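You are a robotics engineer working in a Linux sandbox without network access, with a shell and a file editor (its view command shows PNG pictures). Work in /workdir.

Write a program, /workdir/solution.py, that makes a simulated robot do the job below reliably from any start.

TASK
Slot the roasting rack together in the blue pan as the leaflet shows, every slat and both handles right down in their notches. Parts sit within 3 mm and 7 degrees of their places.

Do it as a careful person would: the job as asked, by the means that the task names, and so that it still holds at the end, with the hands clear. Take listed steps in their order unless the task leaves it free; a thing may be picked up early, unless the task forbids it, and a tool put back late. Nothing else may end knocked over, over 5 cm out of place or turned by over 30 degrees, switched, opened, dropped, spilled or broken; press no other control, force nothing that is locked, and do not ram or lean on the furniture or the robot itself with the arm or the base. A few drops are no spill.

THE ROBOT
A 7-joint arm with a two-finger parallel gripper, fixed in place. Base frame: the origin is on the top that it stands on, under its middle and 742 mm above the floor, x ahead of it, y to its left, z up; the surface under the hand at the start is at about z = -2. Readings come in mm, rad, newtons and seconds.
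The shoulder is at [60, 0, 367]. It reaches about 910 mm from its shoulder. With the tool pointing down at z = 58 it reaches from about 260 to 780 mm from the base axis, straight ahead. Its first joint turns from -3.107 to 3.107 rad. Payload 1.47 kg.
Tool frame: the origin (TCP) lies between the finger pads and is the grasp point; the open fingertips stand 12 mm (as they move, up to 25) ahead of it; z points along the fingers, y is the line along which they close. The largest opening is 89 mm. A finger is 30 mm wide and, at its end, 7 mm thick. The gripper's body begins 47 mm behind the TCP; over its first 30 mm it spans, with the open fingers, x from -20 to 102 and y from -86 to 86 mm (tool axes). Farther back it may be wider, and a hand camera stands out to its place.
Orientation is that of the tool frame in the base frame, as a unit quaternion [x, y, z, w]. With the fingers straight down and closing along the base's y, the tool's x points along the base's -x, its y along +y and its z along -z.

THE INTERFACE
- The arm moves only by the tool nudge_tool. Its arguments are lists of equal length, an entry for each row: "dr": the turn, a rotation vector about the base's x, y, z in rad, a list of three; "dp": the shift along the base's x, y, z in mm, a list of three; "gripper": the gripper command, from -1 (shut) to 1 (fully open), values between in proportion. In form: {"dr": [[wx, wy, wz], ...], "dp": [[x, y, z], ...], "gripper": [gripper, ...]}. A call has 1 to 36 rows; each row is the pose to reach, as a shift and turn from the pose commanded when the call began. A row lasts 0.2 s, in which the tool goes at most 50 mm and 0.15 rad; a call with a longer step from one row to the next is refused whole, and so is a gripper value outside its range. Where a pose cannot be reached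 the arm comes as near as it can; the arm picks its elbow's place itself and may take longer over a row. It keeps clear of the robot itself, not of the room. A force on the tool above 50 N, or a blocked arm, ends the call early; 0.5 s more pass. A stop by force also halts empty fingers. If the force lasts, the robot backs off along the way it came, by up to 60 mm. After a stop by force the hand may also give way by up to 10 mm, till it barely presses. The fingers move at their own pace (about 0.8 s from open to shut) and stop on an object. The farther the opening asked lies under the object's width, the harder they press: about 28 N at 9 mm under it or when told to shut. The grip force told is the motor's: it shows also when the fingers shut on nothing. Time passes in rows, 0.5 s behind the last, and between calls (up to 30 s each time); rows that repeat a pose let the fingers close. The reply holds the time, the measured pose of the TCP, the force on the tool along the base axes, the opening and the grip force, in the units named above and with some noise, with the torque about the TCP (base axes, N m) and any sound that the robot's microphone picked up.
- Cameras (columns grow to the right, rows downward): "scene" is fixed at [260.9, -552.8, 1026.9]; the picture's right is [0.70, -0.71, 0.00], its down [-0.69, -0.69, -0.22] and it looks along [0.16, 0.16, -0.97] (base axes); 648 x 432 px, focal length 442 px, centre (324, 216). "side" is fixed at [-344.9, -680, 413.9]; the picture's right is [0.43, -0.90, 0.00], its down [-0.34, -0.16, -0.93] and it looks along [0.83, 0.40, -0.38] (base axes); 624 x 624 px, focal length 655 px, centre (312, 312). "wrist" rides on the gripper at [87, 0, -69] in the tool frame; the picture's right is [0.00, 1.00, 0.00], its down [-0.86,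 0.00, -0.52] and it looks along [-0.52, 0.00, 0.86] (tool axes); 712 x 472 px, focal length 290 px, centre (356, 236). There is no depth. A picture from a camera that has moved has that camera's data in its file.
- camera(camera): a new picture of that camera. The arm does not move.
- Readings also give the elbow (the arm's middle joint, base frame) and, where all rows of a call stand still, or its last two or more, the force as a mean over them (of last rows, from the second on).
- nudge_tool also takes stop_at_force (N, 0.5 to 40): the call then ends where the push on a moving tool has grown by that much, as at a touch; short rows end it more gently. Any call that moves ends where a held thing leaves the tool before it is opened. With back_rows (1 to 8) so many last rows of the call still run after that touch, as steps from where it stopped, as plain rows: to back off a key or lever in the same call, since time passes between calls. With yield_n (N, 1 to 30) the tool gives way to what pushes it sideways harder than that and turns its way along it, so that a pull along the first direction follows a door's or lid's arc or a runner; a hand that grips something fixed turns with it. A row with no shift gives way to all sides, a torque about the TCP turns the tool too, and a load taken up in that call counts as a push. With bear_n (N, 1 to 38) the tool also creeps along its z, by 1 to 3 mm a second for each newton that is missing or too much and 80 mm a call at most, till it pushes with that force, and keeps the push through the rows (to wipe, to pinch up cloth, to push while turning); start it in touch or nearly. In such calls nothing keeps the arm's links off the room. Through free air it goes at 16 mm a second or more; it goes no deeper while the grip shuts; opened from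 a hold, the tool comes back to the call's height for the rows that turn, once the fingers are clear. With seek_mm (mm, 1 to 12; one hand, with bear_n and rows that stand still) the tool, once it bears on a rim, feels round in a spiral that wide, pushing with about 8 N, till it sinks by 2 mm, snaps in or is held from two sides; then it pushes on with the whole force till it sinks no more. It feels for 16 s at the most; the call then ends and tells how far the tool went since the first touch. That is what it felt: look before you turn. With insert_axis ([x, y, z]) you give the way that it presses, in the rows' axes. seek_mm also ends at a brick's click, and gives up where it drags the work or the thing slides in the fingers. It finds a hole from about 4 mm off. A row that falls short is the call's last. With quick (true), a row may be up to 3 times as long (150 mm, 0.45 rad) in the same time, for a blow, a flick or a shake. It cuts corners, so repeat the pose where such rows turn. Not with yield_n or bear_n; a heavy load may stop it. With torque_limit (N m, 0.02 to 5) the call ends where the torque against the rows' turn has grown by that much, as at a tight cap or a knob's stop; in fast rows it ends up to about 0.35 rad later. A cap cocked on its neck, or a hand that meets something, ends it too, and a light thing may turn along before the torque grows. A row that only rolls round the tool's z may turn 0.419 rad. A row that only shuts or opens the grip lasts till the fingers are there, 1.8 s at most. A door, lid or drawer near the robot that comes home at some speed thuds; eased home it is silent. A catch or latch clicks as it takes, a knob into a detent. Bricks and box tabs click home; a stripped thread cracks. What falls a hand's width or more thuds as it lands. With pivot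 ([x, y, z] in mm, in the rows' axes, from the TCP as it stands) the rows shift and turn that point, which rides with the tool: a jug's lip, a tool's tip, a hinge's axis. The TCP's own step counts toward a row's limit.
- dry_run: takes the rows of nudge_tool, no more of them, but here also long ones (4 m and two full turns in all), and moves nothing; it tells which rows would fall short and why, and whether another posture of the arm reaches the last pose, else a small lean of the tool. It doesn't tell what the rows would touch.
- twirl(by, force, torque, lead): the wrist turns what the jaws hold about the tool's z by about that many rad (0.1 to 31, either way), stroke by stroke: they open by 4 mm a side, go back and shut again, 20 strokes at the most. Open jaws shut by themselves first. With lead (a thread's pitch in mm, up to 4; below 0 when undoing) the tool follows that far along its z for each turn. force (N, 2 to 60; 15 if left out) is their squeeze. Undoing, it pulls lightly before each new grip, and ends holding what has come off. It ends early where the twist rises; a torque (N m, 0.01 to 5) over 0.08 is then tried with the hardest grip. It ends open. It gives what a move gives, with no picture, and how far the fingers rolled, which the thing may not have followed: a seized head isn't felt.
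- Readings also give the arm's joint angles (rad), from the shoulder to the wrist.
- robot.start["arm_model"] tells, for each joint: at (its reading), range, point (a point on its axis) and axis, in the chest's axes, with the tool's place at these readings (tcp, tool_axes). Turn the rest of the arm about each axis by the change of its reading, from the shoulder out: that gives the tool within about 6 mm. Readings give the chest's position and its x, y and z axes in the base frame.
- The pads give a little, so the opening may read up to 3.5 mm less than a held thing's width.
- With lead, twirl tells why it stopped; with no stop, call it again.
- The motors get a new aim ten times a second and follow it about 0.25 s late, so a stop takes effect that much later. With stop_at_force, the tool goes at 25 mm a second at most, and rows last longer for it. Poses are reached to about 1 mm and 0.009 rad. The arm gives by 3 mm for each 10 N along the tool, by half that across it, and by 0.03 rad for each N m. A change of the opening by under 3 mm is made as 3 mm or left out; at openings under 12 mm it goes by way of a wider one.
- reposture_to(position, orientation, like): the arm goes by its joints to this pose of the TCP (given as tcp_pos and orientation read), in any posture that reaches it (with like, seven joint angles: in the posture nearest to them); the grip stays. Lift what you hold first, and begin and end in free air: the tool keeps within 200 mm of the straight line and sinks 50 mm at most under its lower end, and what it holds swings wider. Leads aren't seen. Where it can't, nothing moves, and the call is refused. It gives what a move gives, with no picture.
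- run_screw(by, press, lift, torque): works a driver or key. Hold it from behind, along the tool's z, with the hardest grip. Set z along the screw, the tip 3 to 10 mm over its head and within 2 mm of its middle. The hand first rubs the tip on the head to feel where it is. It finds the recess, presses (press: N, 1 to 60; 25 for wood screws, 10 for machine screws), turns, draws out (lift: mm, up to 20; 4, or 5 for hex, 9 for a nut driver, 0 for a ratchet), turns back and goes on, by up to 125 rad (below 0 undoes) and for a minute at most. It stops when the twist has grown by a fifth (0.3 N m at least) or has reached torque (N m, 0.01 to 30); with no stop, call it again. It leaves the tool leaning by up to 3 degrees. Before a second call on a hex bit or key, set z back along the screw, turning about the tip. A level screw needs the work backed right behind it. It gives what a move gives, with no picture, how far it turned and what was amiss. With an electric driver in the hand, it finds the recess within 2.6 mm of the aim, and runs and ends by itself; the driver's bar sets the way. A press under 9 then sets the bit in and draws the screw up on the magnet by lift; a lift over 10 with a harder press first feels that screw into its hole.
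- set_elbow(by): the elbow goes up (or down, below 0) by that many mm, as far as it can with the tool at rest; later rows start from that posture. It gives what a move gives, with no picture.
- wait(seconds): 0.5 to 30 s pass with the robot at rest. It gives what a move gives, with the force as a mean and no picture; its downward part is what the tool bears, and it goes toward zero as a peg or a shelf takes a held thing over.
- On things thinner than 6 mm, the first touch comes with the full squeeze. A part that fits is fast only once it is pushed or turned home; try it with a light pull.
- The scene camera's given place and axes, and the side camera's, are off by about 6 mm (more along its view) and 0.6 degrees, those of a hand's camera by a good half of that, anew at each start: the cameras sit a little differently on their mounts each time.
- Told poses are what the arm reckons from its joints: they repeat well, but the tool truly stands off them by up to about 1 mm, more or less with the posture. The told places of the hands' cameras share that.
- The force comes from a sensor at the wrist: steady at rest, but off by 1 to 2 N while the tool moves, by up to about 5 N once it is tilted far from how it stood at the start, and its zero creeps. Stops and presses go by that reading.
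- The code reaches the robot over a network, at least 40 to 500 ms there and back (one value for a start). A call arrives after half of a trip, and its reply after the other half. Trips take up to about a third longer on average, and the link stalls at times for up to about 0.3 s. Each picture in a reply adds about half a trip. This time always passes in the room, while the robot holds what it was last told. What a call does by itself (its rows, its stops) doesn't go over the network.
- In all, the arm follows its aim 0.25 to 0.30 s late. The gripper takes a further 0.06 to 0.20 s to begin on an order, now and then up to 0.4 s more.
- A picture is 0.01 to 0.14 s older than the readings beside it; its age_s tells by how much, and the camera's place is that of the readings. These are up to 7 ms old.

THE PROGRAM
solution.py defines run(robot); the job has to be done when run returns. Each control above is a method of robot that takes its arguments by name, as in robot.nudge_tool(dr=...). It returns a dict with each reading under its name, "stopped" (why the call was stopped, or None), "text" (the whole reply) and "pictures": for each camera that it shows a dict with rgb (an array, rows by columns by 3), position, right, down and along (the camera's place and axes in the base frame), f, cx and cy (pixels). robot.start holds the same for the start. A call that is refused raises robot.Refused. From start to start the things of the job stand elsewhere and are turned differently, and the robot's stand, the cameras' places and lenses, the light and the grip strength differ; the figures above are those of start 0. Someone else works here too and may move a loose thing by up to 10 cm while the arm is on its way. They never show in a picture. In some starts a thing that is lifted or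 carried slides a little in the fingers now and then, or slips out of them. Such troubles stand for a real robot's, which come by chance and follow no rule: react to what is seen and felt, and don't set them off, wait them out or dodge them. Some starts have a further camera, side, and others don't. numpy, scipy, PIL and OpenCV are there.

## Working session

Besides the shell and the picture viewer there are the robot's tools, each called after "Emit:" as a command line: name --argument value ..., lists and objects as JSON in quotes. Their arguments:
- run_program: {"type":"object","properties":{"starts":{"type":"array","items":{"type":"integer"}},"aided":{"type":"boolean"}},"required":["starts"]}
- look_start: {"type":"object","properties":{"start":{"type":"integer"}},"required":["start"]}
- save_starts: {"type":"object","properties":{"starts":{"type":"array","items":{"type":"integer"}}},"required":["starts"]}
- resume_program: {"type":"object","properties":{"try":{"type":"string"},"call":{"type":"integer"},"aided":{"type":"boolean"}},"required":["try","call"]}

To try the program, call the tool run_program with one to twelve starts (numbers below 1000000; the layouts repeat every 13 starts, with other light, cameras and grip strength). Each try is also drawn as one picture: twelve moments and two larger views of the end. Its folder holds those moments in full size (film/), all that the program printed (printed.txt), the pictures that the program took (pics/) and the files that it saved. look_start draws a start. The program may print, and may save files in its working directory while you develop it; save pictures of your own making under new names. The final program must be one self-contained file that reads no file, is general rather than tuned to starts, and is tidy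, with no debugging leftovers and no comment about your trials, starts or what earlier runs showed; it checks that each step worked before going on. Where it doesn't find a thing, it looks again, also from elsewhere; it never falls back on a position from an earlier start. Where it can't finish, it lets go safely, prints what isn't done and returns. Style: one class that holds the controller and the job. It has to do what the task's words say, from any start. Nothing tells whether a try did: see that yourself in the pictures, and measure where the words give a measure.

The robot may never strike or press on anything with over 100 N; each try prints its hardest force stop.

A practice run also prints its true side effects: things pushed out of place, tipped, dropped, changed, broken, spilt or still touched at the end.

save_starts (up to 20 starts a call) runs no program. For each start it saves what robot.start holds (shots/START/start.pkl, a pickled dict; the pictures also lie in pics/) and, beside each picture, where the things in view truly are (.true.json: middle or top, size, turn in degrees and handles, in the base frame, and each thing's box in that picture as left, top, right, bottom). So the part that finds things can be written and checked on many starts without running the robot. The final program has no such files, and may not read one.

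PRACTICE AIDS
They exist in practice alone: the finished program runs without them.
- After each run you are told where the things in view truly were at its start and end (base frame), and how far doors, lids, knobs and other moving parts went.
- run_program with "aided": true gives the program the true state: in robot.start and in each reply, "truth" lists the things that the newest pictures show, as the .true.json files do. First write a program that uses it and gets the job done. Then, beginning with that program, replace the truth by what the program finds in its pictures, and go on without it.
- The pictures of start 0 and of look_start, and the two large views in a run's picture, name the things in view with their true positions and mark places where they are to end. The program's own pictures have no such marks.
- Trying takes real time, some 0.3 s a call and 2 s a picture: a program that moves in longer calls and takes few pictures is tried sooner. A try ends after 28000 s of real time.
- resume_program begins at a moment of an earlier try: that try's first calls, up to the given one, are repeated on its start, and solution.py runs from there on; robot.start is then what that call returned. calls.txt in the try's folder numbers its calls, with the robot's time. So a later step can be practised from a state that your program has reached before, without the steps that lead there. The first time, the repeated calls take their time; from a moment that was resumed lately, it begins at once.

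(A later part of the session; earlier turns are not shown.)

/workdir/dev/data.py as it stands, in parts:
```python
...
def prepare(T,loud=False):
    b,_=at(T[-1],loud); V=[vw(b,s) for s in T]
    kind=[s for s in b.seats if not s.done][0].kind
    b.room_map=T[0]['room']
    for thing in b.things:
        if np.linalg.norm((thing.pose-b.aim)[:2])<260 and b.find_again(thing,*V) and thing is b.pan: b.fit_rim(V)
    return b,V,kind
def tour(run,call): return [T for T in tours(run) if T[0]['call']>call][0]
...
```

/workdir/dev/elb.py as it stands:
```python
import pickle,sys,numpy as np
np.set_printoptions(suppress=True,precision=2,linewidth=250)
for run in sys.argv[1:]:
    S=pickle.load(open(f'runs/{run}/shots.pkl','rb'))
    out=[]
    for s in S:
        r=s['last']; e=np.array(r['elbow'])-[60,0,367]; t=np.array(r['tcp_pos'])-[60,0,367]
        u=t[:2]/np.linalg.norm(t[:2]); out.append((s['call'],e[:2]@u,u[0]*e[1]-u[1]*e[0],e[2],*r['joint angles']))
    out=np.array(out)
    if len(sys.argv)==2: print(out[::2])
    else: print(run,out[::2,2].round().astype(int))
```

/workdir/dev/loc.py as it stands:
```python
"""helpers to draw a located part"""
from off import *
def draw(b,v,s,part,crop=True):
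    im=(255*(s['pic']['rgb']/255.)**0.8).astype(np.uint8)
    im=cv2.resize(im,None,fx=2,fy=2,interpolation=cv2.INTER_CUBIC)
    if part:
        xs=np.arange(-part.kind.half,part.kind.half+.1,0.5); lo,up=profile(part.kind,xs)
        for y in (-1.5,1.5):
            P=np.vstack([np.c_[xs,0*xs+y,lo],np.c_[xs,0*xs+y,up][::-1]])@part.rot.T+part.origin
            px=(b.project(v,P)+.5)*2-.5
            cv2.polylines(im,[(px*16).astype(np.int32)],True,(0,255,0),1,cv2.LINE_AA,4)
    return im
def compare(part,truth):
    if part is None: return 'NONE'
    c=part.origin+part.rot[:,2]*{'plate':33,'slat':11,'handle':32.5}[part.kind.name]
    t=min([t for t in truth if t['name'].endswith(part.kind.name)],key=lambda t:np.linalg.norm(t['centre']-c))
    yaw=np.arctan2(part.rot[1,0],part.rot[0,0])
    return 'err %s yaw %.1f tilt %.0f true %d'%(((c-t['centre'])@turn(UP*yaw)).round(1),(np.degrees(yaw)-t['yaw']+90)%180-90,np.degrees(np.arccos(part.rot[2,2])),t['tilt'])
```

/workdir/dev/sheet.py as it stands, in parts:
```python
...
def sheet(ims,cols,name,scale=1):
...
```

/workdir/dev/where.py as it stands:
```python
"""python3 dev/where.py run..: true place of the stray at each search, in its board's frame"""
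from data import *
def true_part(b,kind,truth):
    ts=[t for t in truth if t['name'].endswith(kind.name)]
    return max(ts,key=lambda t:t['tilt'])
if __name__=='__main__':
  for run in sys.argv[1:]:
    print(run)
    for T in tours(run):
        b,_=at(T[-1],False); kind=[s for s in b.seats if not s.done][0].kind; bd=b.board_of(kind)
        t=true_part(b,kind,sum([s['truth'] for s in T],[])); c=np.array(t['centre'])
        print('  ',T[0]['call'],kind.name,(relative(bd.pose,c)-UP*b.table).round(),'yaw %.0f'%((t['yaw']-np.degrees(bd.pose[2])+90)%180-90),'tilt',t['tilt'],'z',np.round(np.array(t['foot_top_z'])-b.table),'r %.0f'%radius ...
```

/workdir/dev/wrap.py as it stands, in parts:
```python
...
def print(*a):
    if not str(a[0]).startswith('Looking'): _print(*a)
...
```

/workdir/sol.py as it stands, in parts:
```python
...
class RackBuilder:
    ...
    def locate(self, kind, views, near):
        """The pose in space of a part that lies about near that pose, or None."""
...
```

Emit:
run_program --starts '[46,52,53,54,56,57,58,60,61,62]' --aided true

```text
start 46: the program ran to its end; ended at 776 s after 426 calls; force stops 0; side effects: none; picture: runs/034_start46/film.png
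truly, at the start (base frame, mm): blue roasting pan middle [488.0, -10.0, 13.0], turned 140.0 degrees; notched plate middle [267.0, 271.0, 40.0], turned -113.0 degrees; notched plate middle [221.0, 290.0, 40.0], turned -113.0 degrees; red lifting handle middle [359.0, 231.0, 39.0], turned -113.0 degrees; steel slat middle [797.0, -228.0, 18.0], turned -132.0 degrees; steel slat middle [774.0, -207.0, 18.0], turned -132.0 degrees; steel slat middle [751.0, -187.0, 18.0], turned -132.0 degrees; steel slat middle [728.0, -166.0, 18.0], turned -132.0 degrees; steel slat middle [705.0, -145.0, 18.0], turned -132.0 degrees; steel slat middle [682.0, -125.0, 18.0], turned -132.0 degrees; steel slat middle [659.0, -104.0, 18.0], turned -132.0 degrees; red lifting handle middle [313.0, 251.0, 39.0], turned -113.0 degrees; plate board middle [290.0, 261.0, 7.0], turned 157.0 degrees
truly, at the end (base frame, mm): blue roasting pan middle [485.0, -8.0, 13.0], turned 141.0 degrees; notched plate middle [411.0, 51.0, 32.0], turned -129.0 degrees; notched plate middle [560.0, -67.0, 32.0], turned -129.0 degrees; red lifting handle middle [425.0, -83.0, 78.0], turned 141.0 degrees; steel slat middle [530.0, 48.0, 50.0], turned 141.0 degrees; steel slat middle [440.0, -64.0, 50.0], turned 141.0 degrees; steel slat middle [515.0, 29.0, 45.0], turned 141.0 degrees; steel slat middle [455.0, -46.0, 45.0], turned 141.0 degrees; steel slat middle [500.0, 10.0, 39.0], turned 141.0 degrees; steel slat middle [470.0, -27.0, 39.0], turned 141.0 degrees; steel slat middle [485.0, -8.0, 34.0], turned 141.0 degrees; red lifting handle middle [545.0, 67.0, 78.0], turned 141.0 degrees; slat board middle [727.0, -167.0, 5.0], turned 138.0 degrees; rack leaflet middle [328.0, -236.0, 128.0], turned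 139.0 degrees; plate board middle [289.0, 258.0, 7.0], turned 157.0 degrees
The rack is slotted together.
calls 426 clock 776.1 cpu 34 | !! wiggle 3.00 10.30 0.50; !! wiggle 3.00 2.20 1.70; !! DROP slat ; !! slipped slat; !! wiggle 3.00 3.36 3.06; !! DROP slat far; !! slipped slat; !! wiggle 3.00 3.82 3.22; !! DROP handle far; !! slipped handle; !! wiggle 3.00 3.66 2.96

start 52: the program ran to its end; ended at 962 s after 510 calls; force stops 0; side effects: none; picture: runs/034_start52/film.png
truly, at the start (base frame, mm): blue roasting pan middle [456.0, -351.0, 16.0], turned -10.0 degrees; notched plate middle [771.0, -346.0, 43.0], turned 87.0 degrees; notched plate middle [821.0, -348.0, 43.0], turned 87.0 degrees; red lifting handle middle [672.0, -341.0, 42.0], turned 87.0 degrees; steel slat middle [43.0, -311.0, 21.0], turned 93.0 degrees; steel slat middle [74.0, -309.0, 21.0], turned 93.0 degrees; steel slat middle [105.0, -307.0, 21.0], turned 93.0 degrees; steel slat middle [136.0, -306.0, 21.0], turned 93.0 degrees; steel slat middle [167.0, -304.0, 21.0], turned 93.0 degrees; steel slat middle [198.0, -303.0, 21.0], turned 93.0 degrees; steel slat middle [229.0, -301.0, 21.0], turned 93.0 degrees; red lifting handle middle [722.0, -343.0, 42.0], turned 87.0 degrees; rack leaflet middle [490.0, -50.0, 130.0], turned -1.0 degrees; slat board middle [136.0, -306.0, 8.0], turned 3.0 degrees
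truly, at the end (base frame, mm): blue roasting pan middle [453.0, -358.0, 16.0], turned -9.0 degrees; notched plate middle [359.0, -344.0, 35.0], turned 81.0 degrees; notched plate middle [547.0, -373.0, 35.0], turned 81.0 degrees; red lifting handle middle [438.0, -453.0, 80.0], turned 171.0 degrees; steel slat middle [465.0, -288.0, 53.0], turned 171.0 degrees; steel slat middle [442.0, -430.0, 53.0], turned 171.0 degrees; steel slat middle [445.0, -406.0, 48.0], turned 171.0 degrees; steel slat middle [460.0, -311.0, 48.0], turned 171.0 degrees; steel slat middle [457.0, -335.0, 42.0], turned 171.0 degrees; steel slat middle [450.0, -383.0, 42.0], turned 171.0 degrees; steel slat middle [453.0, -359.0, 37.0], turned 171.0 degrees; red lifting handle middle [468.0, -264.0, 80.0], turned 171.0 degrees; rack leaflet middle [490.0, -50.0, 130.0], turned -1.0 degrees; plate board middle [746.0, -339.0, 10.0], turned -2.0 degrees; slat board middle [134.0, -305.0, 8.0], turned 4.0 degrees
The rack is slotted together.
calls 510 clock 962.1 cpu 60 | !! DROP plate ; !! slipped plate; !! wiggle 3.00 5.74 5.64; !! slipped slat; !! wiggle 3.00 11.70 11.20; !! wiggle 5.00 11.20 10.80; !! DROP slat ; !! slipped slat; !! neighbour 32.55; !! DROP handle ; !! slipped handle; !! wiggle 3.00 4.03 3.83

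start 53: the program ran to its end; ended at 759 s after 431 calls; force stops 0; side effects: none; picture: runs/034_start53/film.png
truly, at the start (base frame, mm): blue roasting pan middle [280.0, -357.0, 17.0], turned 95.0 degrees; notched plate middle [345.0, -6.0, 44.0], turned 171.0 degrees; notched plate middle [353.0, 44.0, 44.0], turned 171.0 degrees; red lifting handle middle [329.0, -104.0, 43.0], turned 171.0 degrees; steel slat middle [283.0, -745.0, 22.0], turned 178.0 degrees; steel slat middle [284.0, -714.0, 22.0], turned 178.0 degrees; steel slat middle [286.0, -683.0, 22.0], turned 178.0 degrees; steel slat middle [287.0, -652.0, 22.0], turned 178.0 degrees; steel slat middle [288.0, -621.0, 22.0], turned 178.0 degrees; steel slat middle [290.0, -590.0, 22.0], turned 178.0 degrees; steel slat middle [291.0, -559.0, 22.0], turned 178.0 degrees; red lifting handle middle [337.0, -55.0, 43.0], turned 171.0 degrees; rack leaflet middle [11.0, -369.0, 131.0], turned 86.0 degrees; slat board middle [287.0, -652.0, 9.0], turned 88.0 degrees
truly, at the end (base frame, mm): blue roasting pan middle [283.0, -356.0, 17.0], turned 94.0 degrees; notched plate middle [275.0, -261.0, 36.0], turned -176.0 degrees; notched plate middle [290.0, -450.0, 36.0], turned -176.0 degrees; red lifting handle middle [187.0, -362.0, 81.0], turned 94.0 degrees; steel slat middle [354.0, -350.0, 54.0], turned 94.0 degrees; steel slat middle [211.0, -361.0, 54.0], turned 94.0 degrees; steel slat middle [330.0, -351.0, 49.0], turned 95.0 degrees; steel slat middle [235.0, -359.0, 49.0], turned 94.0 degrees; steel slat middle [307.0, -353.0, 43.0], turned 95.0 degrees; steel slat middle [259.0, -357.0, 43.0], turned 94.0 degrees; steel slat middle [283.0, -355.0, 38.0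], turned 94.0 degrees; red lifting handle middle [378.0, -348.0, 81.0], turned 94.0 degrees; slat board middle [289.0, -654.0, 9.0], turned 88.0 degrees; rack leaflet middle [11.0, -369.0, 131.0], turned 86.0 degrees; plate board middle [340.0, -32.0, 11.0], turned 82.0 degrees
The rack is slotted together.
calls 431 clock 758.5 cpu 28 | !! DROP handle ; !! slipped handle; !! prop; !! wiggle 3.00 10.25 10.05; !! wiggle 5.00 10.05 8.85; !! pinch -4.38

start 54: the program ran to its end; ended at 883 s after 492 calls; force stops 0; side effects: none; picture: runs/034_start54/film.png
truly, at the start (base frame, mm): blue roasting pan middle [396.0, 463.0, 12.0], turned 76.0 degrees; notched plate middle [407.0, 795.0, 39.0], turned 179.0 degrees; notched plate middle [408.0, 845.0, 39.0], turned 179.0 degrees; red lifting handle middle [405.0, 695.0, 39.0], turned 179.0 degrees; steel slat middle [338.0, 57.0, 17.0], turned 175.0 degrees; steel slat middle [341.0, 88.0, 17.0], turned 175.0 degrees; steel slat middle [344.0, 119.0, 17.0], turned 175.0 degrees; steel slat middle [346.0, 150.0, 17.0], turned 175.0 degrees; steel slat middle [349.0, 180.0, 17.0], turned 175.0 degrees; steel slat middle [352.0, 211.0, 17.0], turned 175.0 degrees; steel slat middle [355.0, 242.0, 17.0], turned 175.0 degrees; red lifting handle middle [406.0, 745.0, 39.0], turned 179.0 degrees; slat board middle [346.0, 150.0, 4.0], turned 85.0 degrees; rack leaflet middle [48.0, 436.0, 127.0], turned 93.0 degrees
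truly, at the end (base frame, mm): blue roasting pan middle [401.0, 460.0, 12.0], turned 77.0 degrees; notched plate middle [423.0, 552.0, 31.0], turned 167.0 degrees; notched plate middle [379.0, 368.0, 31.0], turned 167.0 degrees; red lifting handle middle [307.0, 482.0, 77.0], turned -104.0 degrees; steel slat middle [471.0, 443.0, 50.0], turned -104.0 degrees; steel slat middle [331.0, 476.0, 50.0], turned -104.0 degrees; steel slat middle [448.0, 448.0, 44.0], turned -104.0 degrees; steel slat middle [355.0, 471.0, 44.0], turned -104.0 degrees; steel slat middle [424.0, 454.0, 39.0], turned -103.0 degrees; steel slat middle [378.0, 465.0, 39.0], turned -104.0 degrees; steel slat middle [402.0, 460.0, 33.0], turned -104.0 degrees; red lifting handle middle [494.0, 438.0, 77.0], turned -104.0 degrees; plate board middle [407.0, 765.0, 6.0], turned 89.0 degrees; slat board middle [349.0, 149.0, 4.0], turned 85.0 degrees
The rack is slotted together.
calls 492 clock 883.0 cpu 34 | !! wiggle 3.00 2.90 2.50; !! slipped slat; !! wiggle 3.00 3.98 3.78; !! DROP slat ; !! slipped slat; !! aside; !! wiggle 3.00 2.44 2.34; !! wiggle 3.00 5.64 5.44; !! pinch -6.38; !! pinch -6.12

start 56: the program ran to its end; ended at 1352 s after 679 calls; force stops 0; side effects: none; picture: runs/034_start56/film.png
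truly, at the start (base frame, mm): blue roasting pan middle [431.0, -364.0, 13.0], turned 168.0 degrees; notched plate middle [760.0, -383.0, 40.0], turned 92.0 degrees; notched plate middle [810.0, -382.0, 40.0], turned 92.0 degrees; red lifting handle middle [660.0, -386.0, 40.0], turned 92.0 degrees; steel slat middle [20.0, -368.0, 18.0], turned 90.0 degrees; steel slat middle [51.0, -368.0, 18.0], turned 90.0 degrees; steel slat middle [82.0, -368.0, 18.0], turned 90.0 degrees; steel slat middle [113.0, -368.0, 18.0], turned 90.0 degrees; steel slat middle [144.0, -368.0, 18.0], turned 90.0 degrees; steel slat middle [175.0, -367.0, 18.0], turned 90.0 degrees; steel slat middle [206.0, -367.0, 18.0], turned 90.0 degrees; red lifting handle middle [710.0, -384.0, 40.0], turned 92.0 degrees; rack leaflet middle [466.0, -95.0, 128.0], turned 0.0 degrees; plate board middle [735.0, -384.0, 7.0], turned 2.0 degrees
truly, at the end (base frame, mm): blue roasting pan middle [423.0, -368.0, 13.0], turned 167.0 degrees; notched plate middle [515.0, -389.0, 32.0], turned 77.0 degrees; notched plate middle [330.0, -346.0, 32.0], turned 77.0 degrees; red lifting handle middle [401.0, -461.0, 78.0], turned 167.0 degrees; steel slat middle [438.0, -297.0, 51.0], turned 167.0 degrees; steel slat middle [406.0, -438.0, 51.0], turned 167.0 degrees; steel slat middle [433.0, -321.0, 45.0], turned 167.0 degrees; steel slat middle [412.0, -414.0, 45.0], turned 167.0 degrees; steel slat middle [427.0, -344.0, 40.0], turned 167.0 degrees; steel slat middle [417.0, -391.0, 40.0], turned 167.0 degrees; steel slat middle [423.0, -367.0, 34.0], turned 167.0 degrees; red lifting handle middle [443.0, -274.0, 78.0], turned 167.0 degrees; rack leaflet middle [466.0, -95.0, 128.0], turned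 0.0 degrees; plate board middle [738.0, -384.0, 7.0], turned 2.0 degrees; slat board middle [111.0, -367.0, 5.0], turned 0.0 degrees
The rack is slotted together.
calls 679 clock 1352.3 cpu 112 | !! DROP plate ; !! slipped plate; !! neighbour 2.12; !! tug 64.90 [-0.20 0.40 -0.80] [0.00 0.00 0.00]; !! DROP slat far; !! slipped slat; !! missed; !! aside; !! DROP slat far; !! slipped slat; !! room; !! room; !! DROP slat ; !! slipped slat

start 57: the program ran to its end; ended at 814 s after 436 calls; force stops 0; side effects: none; picture: runs/034_start57/film.png
truly, at the start (base frame, mm): blue roasting pan middle [486.0, -314.0, 18.0], turned -75.0 degrees; notched plate middle [794.0, -286.0, 45.0], turned 93.0 degrees; notched plate middle [843.0, -283.0, 45.0], turned 93.0 degrees; red lifting handle middle [694.0, -290.0, 44.0], turned 93.0 degrees; steel slat middle [66.0, -286.0, 23.0], turned 92.0 degrees; steel slat middle [97.0, -285.0, 23.0], turned 92.0 degrees; steel slat middle [128.0, -284.0, 23.0], turned 92.0 degrees; steel slat middle [159.0, -282.0, 23.0], turned 92.0 degrees; steel slat middle [190.0, -281.0, 23.0], turned 92.0 degrees; steel slat middle [221.0, -280.0, 23.0], turned 92.0 degrees; steel slat middle [252.0, -278.0, 23.0], turned 92.0 degrees; red lifting handle middle [744.0, -288.0, 44.0], turned 93.0 degrees; slat board middle [159.0, -282.0, 10.0], turned 2.0 degrees
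truly, at the end (base frame, mm): blue roasting pan middle [483.0, -315.0, 18.0], turned -75.0 degrees; notched plate middle [459.0, -224.0, 37.0], turned -165.0 degrees; notched plate middle [508.0, -407.0, 37.0], turned -165.0 degrees; red lifting handle middle [411.0, -100.0, 5.0], turned 172.0 degrees; steel slat middle [553.0, -297.0, 55.0], turned 105.0 degrees; steel slat middle [413.0, -334.0, 55.0], turned 105.0 degrees; steel slat middle [529.0, -303.0, 50.0], turned 105.0 degrees; steel slat middle [437.0, -328.0, 50.0], turned 105.0 degrees; steel slat middle [506.0, -309.0, 44.0], turned 105.0 degrees; steel slat middle [460.0, -322.0, 44.0], turned 105.0 degrees; steel slat middle [484.0, -316.0, 39.0], turned 105.0 degrees; red lifting handle middle [745.0, -283.0, 44.0], turned 94.0 degrees; slat board middle [158.0, -284.0, 10.0], turned 3.0 degrees
Not done: a fallen handle is not to be found. Still to go in: handle, handle.
calls 436 clock 813.7 cpu 80 | !! DROP slat ; !! slipped slat; !! DROP handle ; !! slipped handle; !! shove [-59.00 0.00 0.08] 69.30; !! shove [-99.00 0.00 -0.32] 95.13; !! shove [-93.27 0.00 23.11] 118.88

start 58: the program ran to its end; ended at 424 s after 199 calls; force stops 0; side effects: none; picture: runs/034_start58/film.png
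truly, at the start (base frame, mm): blue roasting pan middle [439.0, 320.0, 10.0], turned 91.0 degrees; notched plate middle [504.0, 676.0, 37.0], turned 173.0 degrees; notched plate middle [510.0, 725.0, 37.0], turned 173.0 degrees; red lifting handle middle [491.0, 576.0, 36.0], turned 173.0 degrees; steel slat middle [424.0, -64.0, 15.0], turned 176.0 degrees; steel slat middle [426.0, -33.0, 15.0], turned 176.0 degrees; steel slat middle [428.0, -2.0, 15.0], turned 176.0 degrees; steel slat middle [430.0, 29.0, 15.0], turned 176.0 degrees; steel slat middle [432.0, 60.0, 15.0], turned 176.0 degrees; steel slat middle [435.0, 91.0, 15.0], turned 176.0 degrees; steel slat middle [437.0, 122.0, 15.0], turned 176.0 degrees; red lifting handle middle [497.0, 626.0, 36.0], turned 173.0 degrees; rack leaflet middle [137.0, 403.0, 124.0], turned 94.0 degrees; slat board middle [430.0, 29.0, 2.0], turned 86.0 degrees
truly, at the end (base frame, mm): blue roasting pan middle [462.0, 370.0, 10.0], turned 92.0 degrees; notched plate middle [460.0, 465.0, 29.0], turned -178.0 degrees; notched plate middle [519.0, 639.0, 37.0], turned 172.0 degrees; red lifting handle middle [485.0, 605.0, 36.0], turned 170.0 degrees; steel slat middle [425.0, -66.0, 15.0], turned 176.0 degrees; steel slat middle [427.0, -35.0, 15.0], turned 176.0 degrees; steel slat middle [429.0, -4.0, 15.0], turned 176.0 degrees; steel slat middle [431.0, 27.0, 15.0], turned 176.0 degrees; steel slat middle [434.0, 58.0, 15.0], turned 176.0 degrees; steel slat middle [436.0, 89.0, 15.0], turned 176.0 degrees; steel slat middle [438.0, 120.0, 15.0], turned 176.0 degrees; red lifting handle middle [495.0, 656.0, 36.0], turned 170.0 degrees; slat board middle [431.0, 27.0, 2.0], turned 86.0 degrees
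Not done: a fallen plate is not to be found. Still to go in: plate, slat, slat, slat, slat, slat, slat, slat, handle, handle.
calls 199 clock 424.2 cpu 91 | !! slipped plate; !! tug 2.80 [0.40 0.20 -1.70] [-11.17 41.58 0.00]

start 60: the program ran to its end; ended at 926 s after 479 calls; force stops 0; side effects: none; picture: runs/034_start60/film.png
truly, at the start (base frame, mm): blue roasting pan middle [207.0, -387.0, 14.0], turned 85.0 degrees; notched plate middle [319.0, -70.0, 41.0], turned 174.0 degrees; notched plate middle [324.0, -20.0, 41.0], turned 174.0 degrees; red lifting handle middle [309.0, -169.0, 40.0], turned 174.0 degrees; steel slat middle [194.0, -773.0, 19.0], turned 173.0 degrees; steel slat middle [197.0, -742.0, 19.0], turned 173.0 degrees; steel slat middle [201.0, -711.0, 19.0], turned 173.0 degrees; steel slat middle [205.0, -681.0, 19.0], turned 173.0 degrees; steel slat middle [209.0, -650.0, 19.0], turned 173.0 degrees; steel slat middle [213.0, -619.0, 19.0], turned 173.0 degrees; steel slat middle [216.0, -588.0, 19.0], turned 173.0 degrees; red lifting handle middle [314.0, -120.0, 40.0], turned 174.0 degrees; plate board middle [316.0, -95.0, 8.0], turned 84.0 degrees
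truly, at the end (base frame, mm): blue roasting pan middle [211.0, -381.0, 14.0], turned 85.0 degrees; notched plate middle [219.0, -286.0, 33.0], turned 175.0 degrees; notched plate middle [202.0, -475.0, 33.0], turned 175.0 degrees; red lifting handle middle [115.0, -372.0, 78.0], turned 85.0 degrees; steel slat middle [282.0, -387.0, 51.0], turned 85.0 degrees; steel slat middle [140.0, -374.0, 51.0], turned 85.0 degrees; steel slat middle [259.0, -384.0, 46.0], turned 85.0 degrees; steel slat middle [163.0, -376.0, 46.0], turned 85.0 degrees; steel slat middle [235.0, -383.0, 40.0], turned 85.0 degrees; steel slat middle [187.0, -378.0, 40.0], turned 85.0 degrees; steel slat middle [210.0, -381.0, 35.0], turned 85.0 degrees; red lifting handle middle [307.0, -389.0, 78.0], turned 85.0 degrees; slat board middle [204.0, -679.0, 6.0], turned 82.0 degrees; rack leaflet middle [-62.0, -356.0, 128.0], turned 77.0 degrees; plate board middle [318.0, -95.0, 8.0], turned 83.0 degrees
The rack is slotted together.
calls 479 clock 926.2 cpu 35 | !! DROP slat ; !! slipped slat; !! wiggle 3.00 3.14 2.84; !! DROP handle ; !! slipped handle; !! prop; !! wiggle 3.00 7.82 7.72; !! wiggle 5.00 7.72 6.82; !! pinch -5.38; !! pinch -6.38

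start 61: the program ran to its end; ended at 955 s after 469 calls; force stops 0; side effects: none; picture: runs/034_start61/film.png
truly, at the start (base frame, mm): blue roasting pan middle [217.0, 526.0, 17.0], turned 91.0 degrees; notched plate middle [235.0, 871.0, 44.0], turned 171.0 degrees; notched plate middle [243.0, 920.0, 44.0], turned 171.0 degrees; red lifting handle middle [219.0, 772.0, 43.0], turned 171.0 degrees; steel slat middle [288.0, 133.0, 22.0], turned -169.0 degrees; steel slat middle [282.0, 163.0, 22.0], turned -169.0 degrees; steel slat middle [276.0, 194.0, 22.0], turned -169.0 degrees; steel slat middle [270.0, 224.0, 22.0], turned -169.0 degrees; steel slat middle [264.0, 255.0, 22.0], turned -169.0 degrees; steel slat middle [258.0, 285.0, 22.0], turned -169.0 degrees; steel slat middle [252.0, 315.0, 22.0], turned -169.0 degrees; red lifting handle middle [227.0, 821.0, 43.0], turned 171.0 degrees; rack leaflet middle [-76.0, 490.0, 131.0], turned 91.0 degrees
truly, at the end (base frame, mm): blue roasting pan middle [223.0, 526.0, 17.0], turned 92.0 degrees; notched plate middle [220.0, 621.0, 36.0], turned -178.0 degrees; notched plate middle [227.0, 431.0, 36.0], turned -178.0 degrees; red lifting handle middle [127.0, 523.0, 81.0], turned -88.0 degrees; steel slat middle [296.0, 528.0, 54.0], turned -88.0 degrees; steel slat middle [152.0, 523.0, 54.0], turned -88.0 degrees; steel slat middle [176.0, 524.0, 49.0], turned -88.0 degrees; steel slat middle [272.0, 527.0, 49.0], turned -88.0 degrees; steel slat middle [248.0, 526.0, 43.0], turned -88.0 degrees; steel slat middle [200.0, 525.0, 43.0], turned -88.0 degrees; steel slat middle [223.0, 526.0, 38.0], turned -88.0 degrees; red lifting handle middle [319.0, 529.0,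 81.0], turned -88.0 degrees; plate board middle [232.0, 845.0, 11.0], turned 81.0 degrees; slat board middle [271.0, 222.0, 9.0], turned 101.0 degrees; rack leaflet middle [-76.0, 490.0, 131.0], turned 91.0 degrees
The rack is slotted together.
calls 469 clock 954.6 cpu 32 | !! slipped slat; !! wiggle 3.00 14.47 14.37; !! wiggle 5.00 14.37 14.07; !! DROP slat ; !! slipped slat; !! neighbour 23.01; !! wiggle 3.00 2.21 2.11; !! wiggle 3.00 2.21 2.11; !! pinch -6.75; !! pinch -5.88

start 62: the program ran to its end; ended at 1222 s after 656 calls; force stops 0; side effects: none; picture: runs/034_start62/film.png
truly, at the start (base frame, mm): blue roasting pan middle [598.0, 47.0, 12.0], turned 135.0 degrees; notched plate middle [796.0, 293.0, 39.0], turned 143.0 degrees; notched plate middle [826.0, 333.0, 39.0], turned 143.0 degrees; red lifting handle middle [735.0, 213.0, 38.0], turned 143.0 degrees; steel slat middle [287.0, -218.0, 17.0], turned 136.0 degrees; steel slat middle [308.0, -196.0, 17.0], turned 136.0 degrees; steel slat middle [330.0, -173.0, 17.0], turned 136.0 degrees; steel slat middle [351.0, -151.0, 17.0], turned 136.0 degrees; steel slat middle [372.0, -128.0, 17.0], turned 136.0 degrees; steel slat middle [394.0, -106.0, 17.0], turned 136.0 degrees; steel slat middle [415.0, -83.0, 17.0], turned 136.0 degrees; red lifting handle middle [765.0, 253.0, 38.0], turned 143.0 degrees; slat board middle [351.0, -151.0, 4.0], turned 46.0 degrees; rack leaflet middle [357.0, 310.0, 126.0], turned 35.0 degrees
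truly, at the end (base frame, mm): blue roasting pan middle [591.0, 37.0, 12.0], turned 137.0 degrees; notched plate middle [522.0, 102.0, 31.0], turned -133.0 degrees; notched plate middle [660.0, -28.0, 31.0], turned -133.0 degrees; red lifting handle middle [526.0, -33.0, 76.0], turned 137.0 degrees; steel slat middle [640.0, 89.0, 49.0], turned 137.0 degrees; steel slat middle [542.0, -16.0, 49.0], turned 137.0 degrees; steel slat middle [624.0, 72.0, 44.0], turned 137.0 degrees; steel slat middle [558.0, 2.0, 44.0], turned 137.0 degrees; steel slat middle [607.0, 54.0, 38.0], turned 137.0 degrees; steel slat middle [575.0, 19.0, 38.0], turned 137.0 degrees; steel slat middle [591.0, 37.0, 33.0], turned 137.0 degrees; red lifting handle middle [656.0, 107.0, 76.0], turned 137.0 degrees; plate board middle [777.0, 275.0, 6.0], turned 54.0 degrees; rack leaflet middle [357.0, 310.0, 126.0], turned 35.0 degrees
The rack is slotted together.
calls 656 clock 1221.8 cpu 79 | !! wiggle 3.00 35.70 24.60; !! wiggle 3.00 24.60 24.20; !! wiggle 5.00 24.20 23.90; !! wiggle 3.00 42.30 42.00; !! wiggle 5.00 42.00 41.90; !! slipped plate; !! DROP slat ; !! slipped slat; !! neighbour None; !! shove [42.02 0.00 -13.04] 107.62; !! aside; !! DROP slat ; !! slipped slat; !! missed; !! room; !! DROP handle ; !! slipped handle; !! wiggle 3.00 5.25 5.15; !! pinch -5.62; !! pinch 5.25
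```

```bash
cd /workdir; python3 dev/where.py 034_start57 034_start58; W=130 dev/lg 034_start58 75 150; W=130 dev/lg 034_start62 50 125 | grep -v -E "slide|hold|slid |relaxed" | head -40; python3 dev/elb.py 034_start46 034_start53 034_start56
```

```text
034_start57
   192 slat [ 1. 92. 23.] yaw -1 tilt 0 z [12. 34.] r 302 board r 288 ----sss
   299 handle [  -2. -120.   12.] yaw -0 tilt 102 z [-1. 26.] r 529 board r 633 -h--
   316 handle [ -49. -129.   11.] yaw 3 tilt 99 z [-1. 23.] r 496 board r 633 -h--
   333 handle [-130. -160.   31.] yaw 19 tilt 127 z [-22.  83.] r 433 board r 633 -h--
   347 handle [-167. -220.    5.] yaw 78 tilt 85 z [-6. 15.] r 365 board r 633 -h--
   355 handle [-168. -218.    5.] yaw 78 tilt 85 z [-6. 15.] r 365 board r 633 -h--
   367 handle [-168. -218.    5.] yaw 78 tilt 85 z [-6. 15.] r 365 board r 633 -h--
   379 handle [-168. -218.    5.] yaw 78 tilt 85 z [-6. 15.] r 365 board r 633 -h--
034_start58
   93 plate [ 42. -51.  42.] yaw -2 tilt 143 z [ 7. 78.] r 583 board r 607 hh--
   117 plate [19. -7. 44.] yaw -1 tilt 180 z [11. 77.] r 611 board r 609 hh--
   127 plate [ 27. -36.  44.] yaw 2 tilt 180 z [11. 77.] r 611 board r 634 hh--
   139 plate [ 27. -36.  44.] yaw 2 tilt 180 z [11. 77.] r 611 board r 634 hh--
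   147 plate [ 27. -36.  44.] yaw 2 tilt 180 z [11. 77.] r 611 board r 634 hh--
76 first gap -0.20
82 pressed -0.40
83 TRUE seat [0.06 1.01 -0.80] 1 pan [-0.36 -1.07]
83 === PART 1 plate
85 trace 2.75 1.20 -0.63 0.95 0 0.28
88 grip 3.10 [-0.50 0.20 0.40] [0.09 -0.11 0.30]
91 STOP stopped in row 6: the held thing left the tool; the commanded pose is now the measured one
91 TRUE SHIFT [18.2 63.4 107.7 0] 0
91 !! slipped plate
91 --- SEARCH plate
98 elbow [0.27 0.53 0.52 1.92 -0.37 0.78 -1.95]
100 outlined 0.95
100 TRUE part err [-0.33 0.70 0.17] yaw -0.54 tilt 143.4 143 z 42.3
100 seize [508.5 429.1 56.2] [5.23 3.02 0] 41.8 72 148.2 17.9 128.4
103 down [0.34 -0.29 -0.33] [-0.20 -0.10 0]
106 shut 3.10 [1.60 0.80 8.60]
109 TRUE SHIFT [-67.8 1.82 41 175] 3.10
110 !! tug 2.80 [0.40 0.20 -1.70] [-11.1 41.5 0]
111 TRUE SHIFT [-69.3 1.20 33.8 178] 2.80
113 --- SEARCH plate
114 elbow [1.31 0.73 -0.47 1.58 0.38 0.93 1.97]
115 elbow [1.20 0.70 -0.33 1.59 0.25 0.91 2.04]
122 elbow [0.53 0.74 0.52 1.59 -0.43 0.93 -1.94]
123 elbow [0.64 0.70 0.37 1.60 -0.30 0.90 -2.02]
125 outlined 0.51
130 elbow [1.01 0.33 -0.56 2.22 0.28 0.66 0.53]
131 elbow [1.01 0.33 -0.56 2.22 0.28 0.66 0.53]
134 elbow [1.26 0.41 -0.81 2.20 0.46 0.70 1.87]
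135 elbow [1.15 0.37 -0.69 2.21 0.37 0.68 1.93]
137 outlined 0.13
145 outlined 0.53
150 elbow [1.42 0.74 -0.56 1.60 0.47 0.93 0.45]
61 === PART 0 plate
63 trace 1.75 0.50 -0.74 1.22 0 0.16
66 grip 3.10 [-1.70 -2.10 1.20] [0.19 -0.42 0.40]
69 TRUE SHIFT [-0.24 -0.38 36.8 4] 2.80
71 TRUE SHIFT [0.32 0.48 37.3 6] 2.80
74 first gap 35.7
75 TRUE SHIFT [-0.60 0.25 37 4] 2.80
76 TRUE SHIFT [-1.51 0.11 35.6 1] 2.80
77 !! wiggle 3 35.7 24.6
79 !! wiggle 3 24.6 24.2
81 !! wiggle 5 24.2 23.9
83 TRUE SHIFT [2.13 -0.67 39.1 13] 2.80
87 TRUE SHIFT [1.98 -1.89 37.6 10] 2.80
88 first gap 42.3
90 !! wiggle 3 42.3 42
92 !! wiggle 5 42 41.9
94 unwind [-0.15 0.36 0.26 2.40 -0.24 0.39 -0.49] 1
95 elbow [-0.36 0.38 0.44 2.40 -0.38 0.42 -0.39]
96 elbow [-0.35 0.38 0.44 2.40 -0.39 0.43 -0.38]
101 STOP stopped in row 5: the held thing left the tool; the commanded pose is now the measured one
101 TRUE SHIFT [1.98 43.9 174.2 90] 0
101 !! slipped plate
101 --- SEARCH plate
106 elbow [-0.62 0.32 0.57 2.23 -0.28 0.66 -0.53]
107 elbow [-0.62 0.32 0.57 2.23 -0.28 0.66 -0.53]
110 elbow [-0.87 0.40 0.83 2.22 -0.46 0.70 -1.87]
111 elbow [-0.72 0.35 0.68 2.23 -0.35 0.67 -1.95]
113 outlined 0.87
113 TRUE part err [0.30 0.71 -0.05] yaw 0.26 tilt 89.2 90 z 4.85
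113 seize [526.4 -56.9 19.9] [0.07 0.17 0] 53.3 0 -89.2 1.38 21.8
116 down [0.13 -0.16 -0.48] [-0.30 -0.40 0.80]
119 shut 45.6 [0 -0.40 0]
121 place [577.2 -88.8 20.1] 11.6
034_start46 [ -3   2   3  -4  16  -2   7 -22 -35  -6  20  24  25  15 -18   3   6 -33 -12   1   0 -19  -2 -28  36   0  10  13   0]
034_start53 [  0  -3   5   0  16  17  12  -3 -16   7  35  42   2  29  38  38  -5  -2  -3 -14  18 -35  36  -1  10   8   2]
034_start56 [ -1   3  30 -39   1 -28 -19  -9  -8   6  16 -32  26  -7 -22  -6 -26  50  46  21  11  15  30  21  12  53   9   6  35  33   0   2 -21 -43   0   2 -45 -24 -30 -25   6  11 -12 -21 -13   8 -11   0   5]
```

```bash
cd /workdir && cat > dev/t.py <<'E'
from data import *
ims=[]
for run,call in (('034_start58',91),('034_start58',113),('034_start57',297),('034_start57',345)):
    T=tour(run,call); b,V,k=prepare(T); N=[]; b.note=lambda *a:print('  ',*a)
    import types
    got=[]; imp=b.improve
    def spy(*a):
        r=imp(*a); got.append(r); return r
    b.improve=spy
    part=b.locate(k,V,b.last_seen)
    part=part or SimpleNamespace(kind=k,origin=got[-1][0][0],rot=got[-1][1][0])
    print(run,call,compare(part,sum([s['truth'] for s in T],[])))
    ims+=[draw(b,v,s,part)[:760,200:1200] for v,s in zip(V,T)]
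sheet(ims,4,'v/a.png',0.42)
E
rm -f v/*; python3 dev/t.py; W=130 dev/lg 034_start57 297 346 | grep -v elbow
```

```text
   located [6591. 6580. 6574. 3696. 3695. 3359.] [143. 143. 143.  38.  38.  37.]
   outlined 0.9474366879792484
034_start58 91 err [-0.3  0.7  0.2] yaw -0.5 tilt 143 true 143
   located [2907. 2735. 2727. 2504. 2446. 2181.] [ 41.  44. 144. 135. 130.  27.]
   outlined 0.5132695553797337
034_start58 113 err [-22.9 -14.5  12.1] yaw -2.3 tilt 41 true 180
   located [10492. 10487. 10486.  6129.  6128.  6123.] [104. 104. 104.  79.  80.  79.]
   outlined 1.2695828859492924
034_start57 297 err [0.7 0.3 0.5] yaw 0.5 tilt 104 true 102
   located [2523. 2446. 2420. 1005.  953.  911.] [143. 139. 141.  37.  39.  34.]
   outlined 0.4029824803323757
034_start57 345 err [ 0.1 -8.9 22.7] yaw 0.4 tilt 143 true 85
308 outlined 1.27
308 TRUE part err [0.74 0.34 0.54] yaw 0.49 tilt 103.9 102 z 12.3
308 !! shove [-59 0 0.08] 69.3
313 --- SEARCH handle
323 outlined 1.16
323 TRUE part err [0.34 -1.06 0.16] yaw 0.66 tilt 99.4 99 z 10.9
323 !! shove [-99 0 -0.32] 95.1
330 --- SEARCH handle
340 outlined 1.03
340 TRUE part err [-0.37 -0.93 0.39] yaw 0.76 tilt 124.5 127 z 31.1
340 !! shove [-93.2 0 23.1] 118.8
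345 --- SEARCH handle
```

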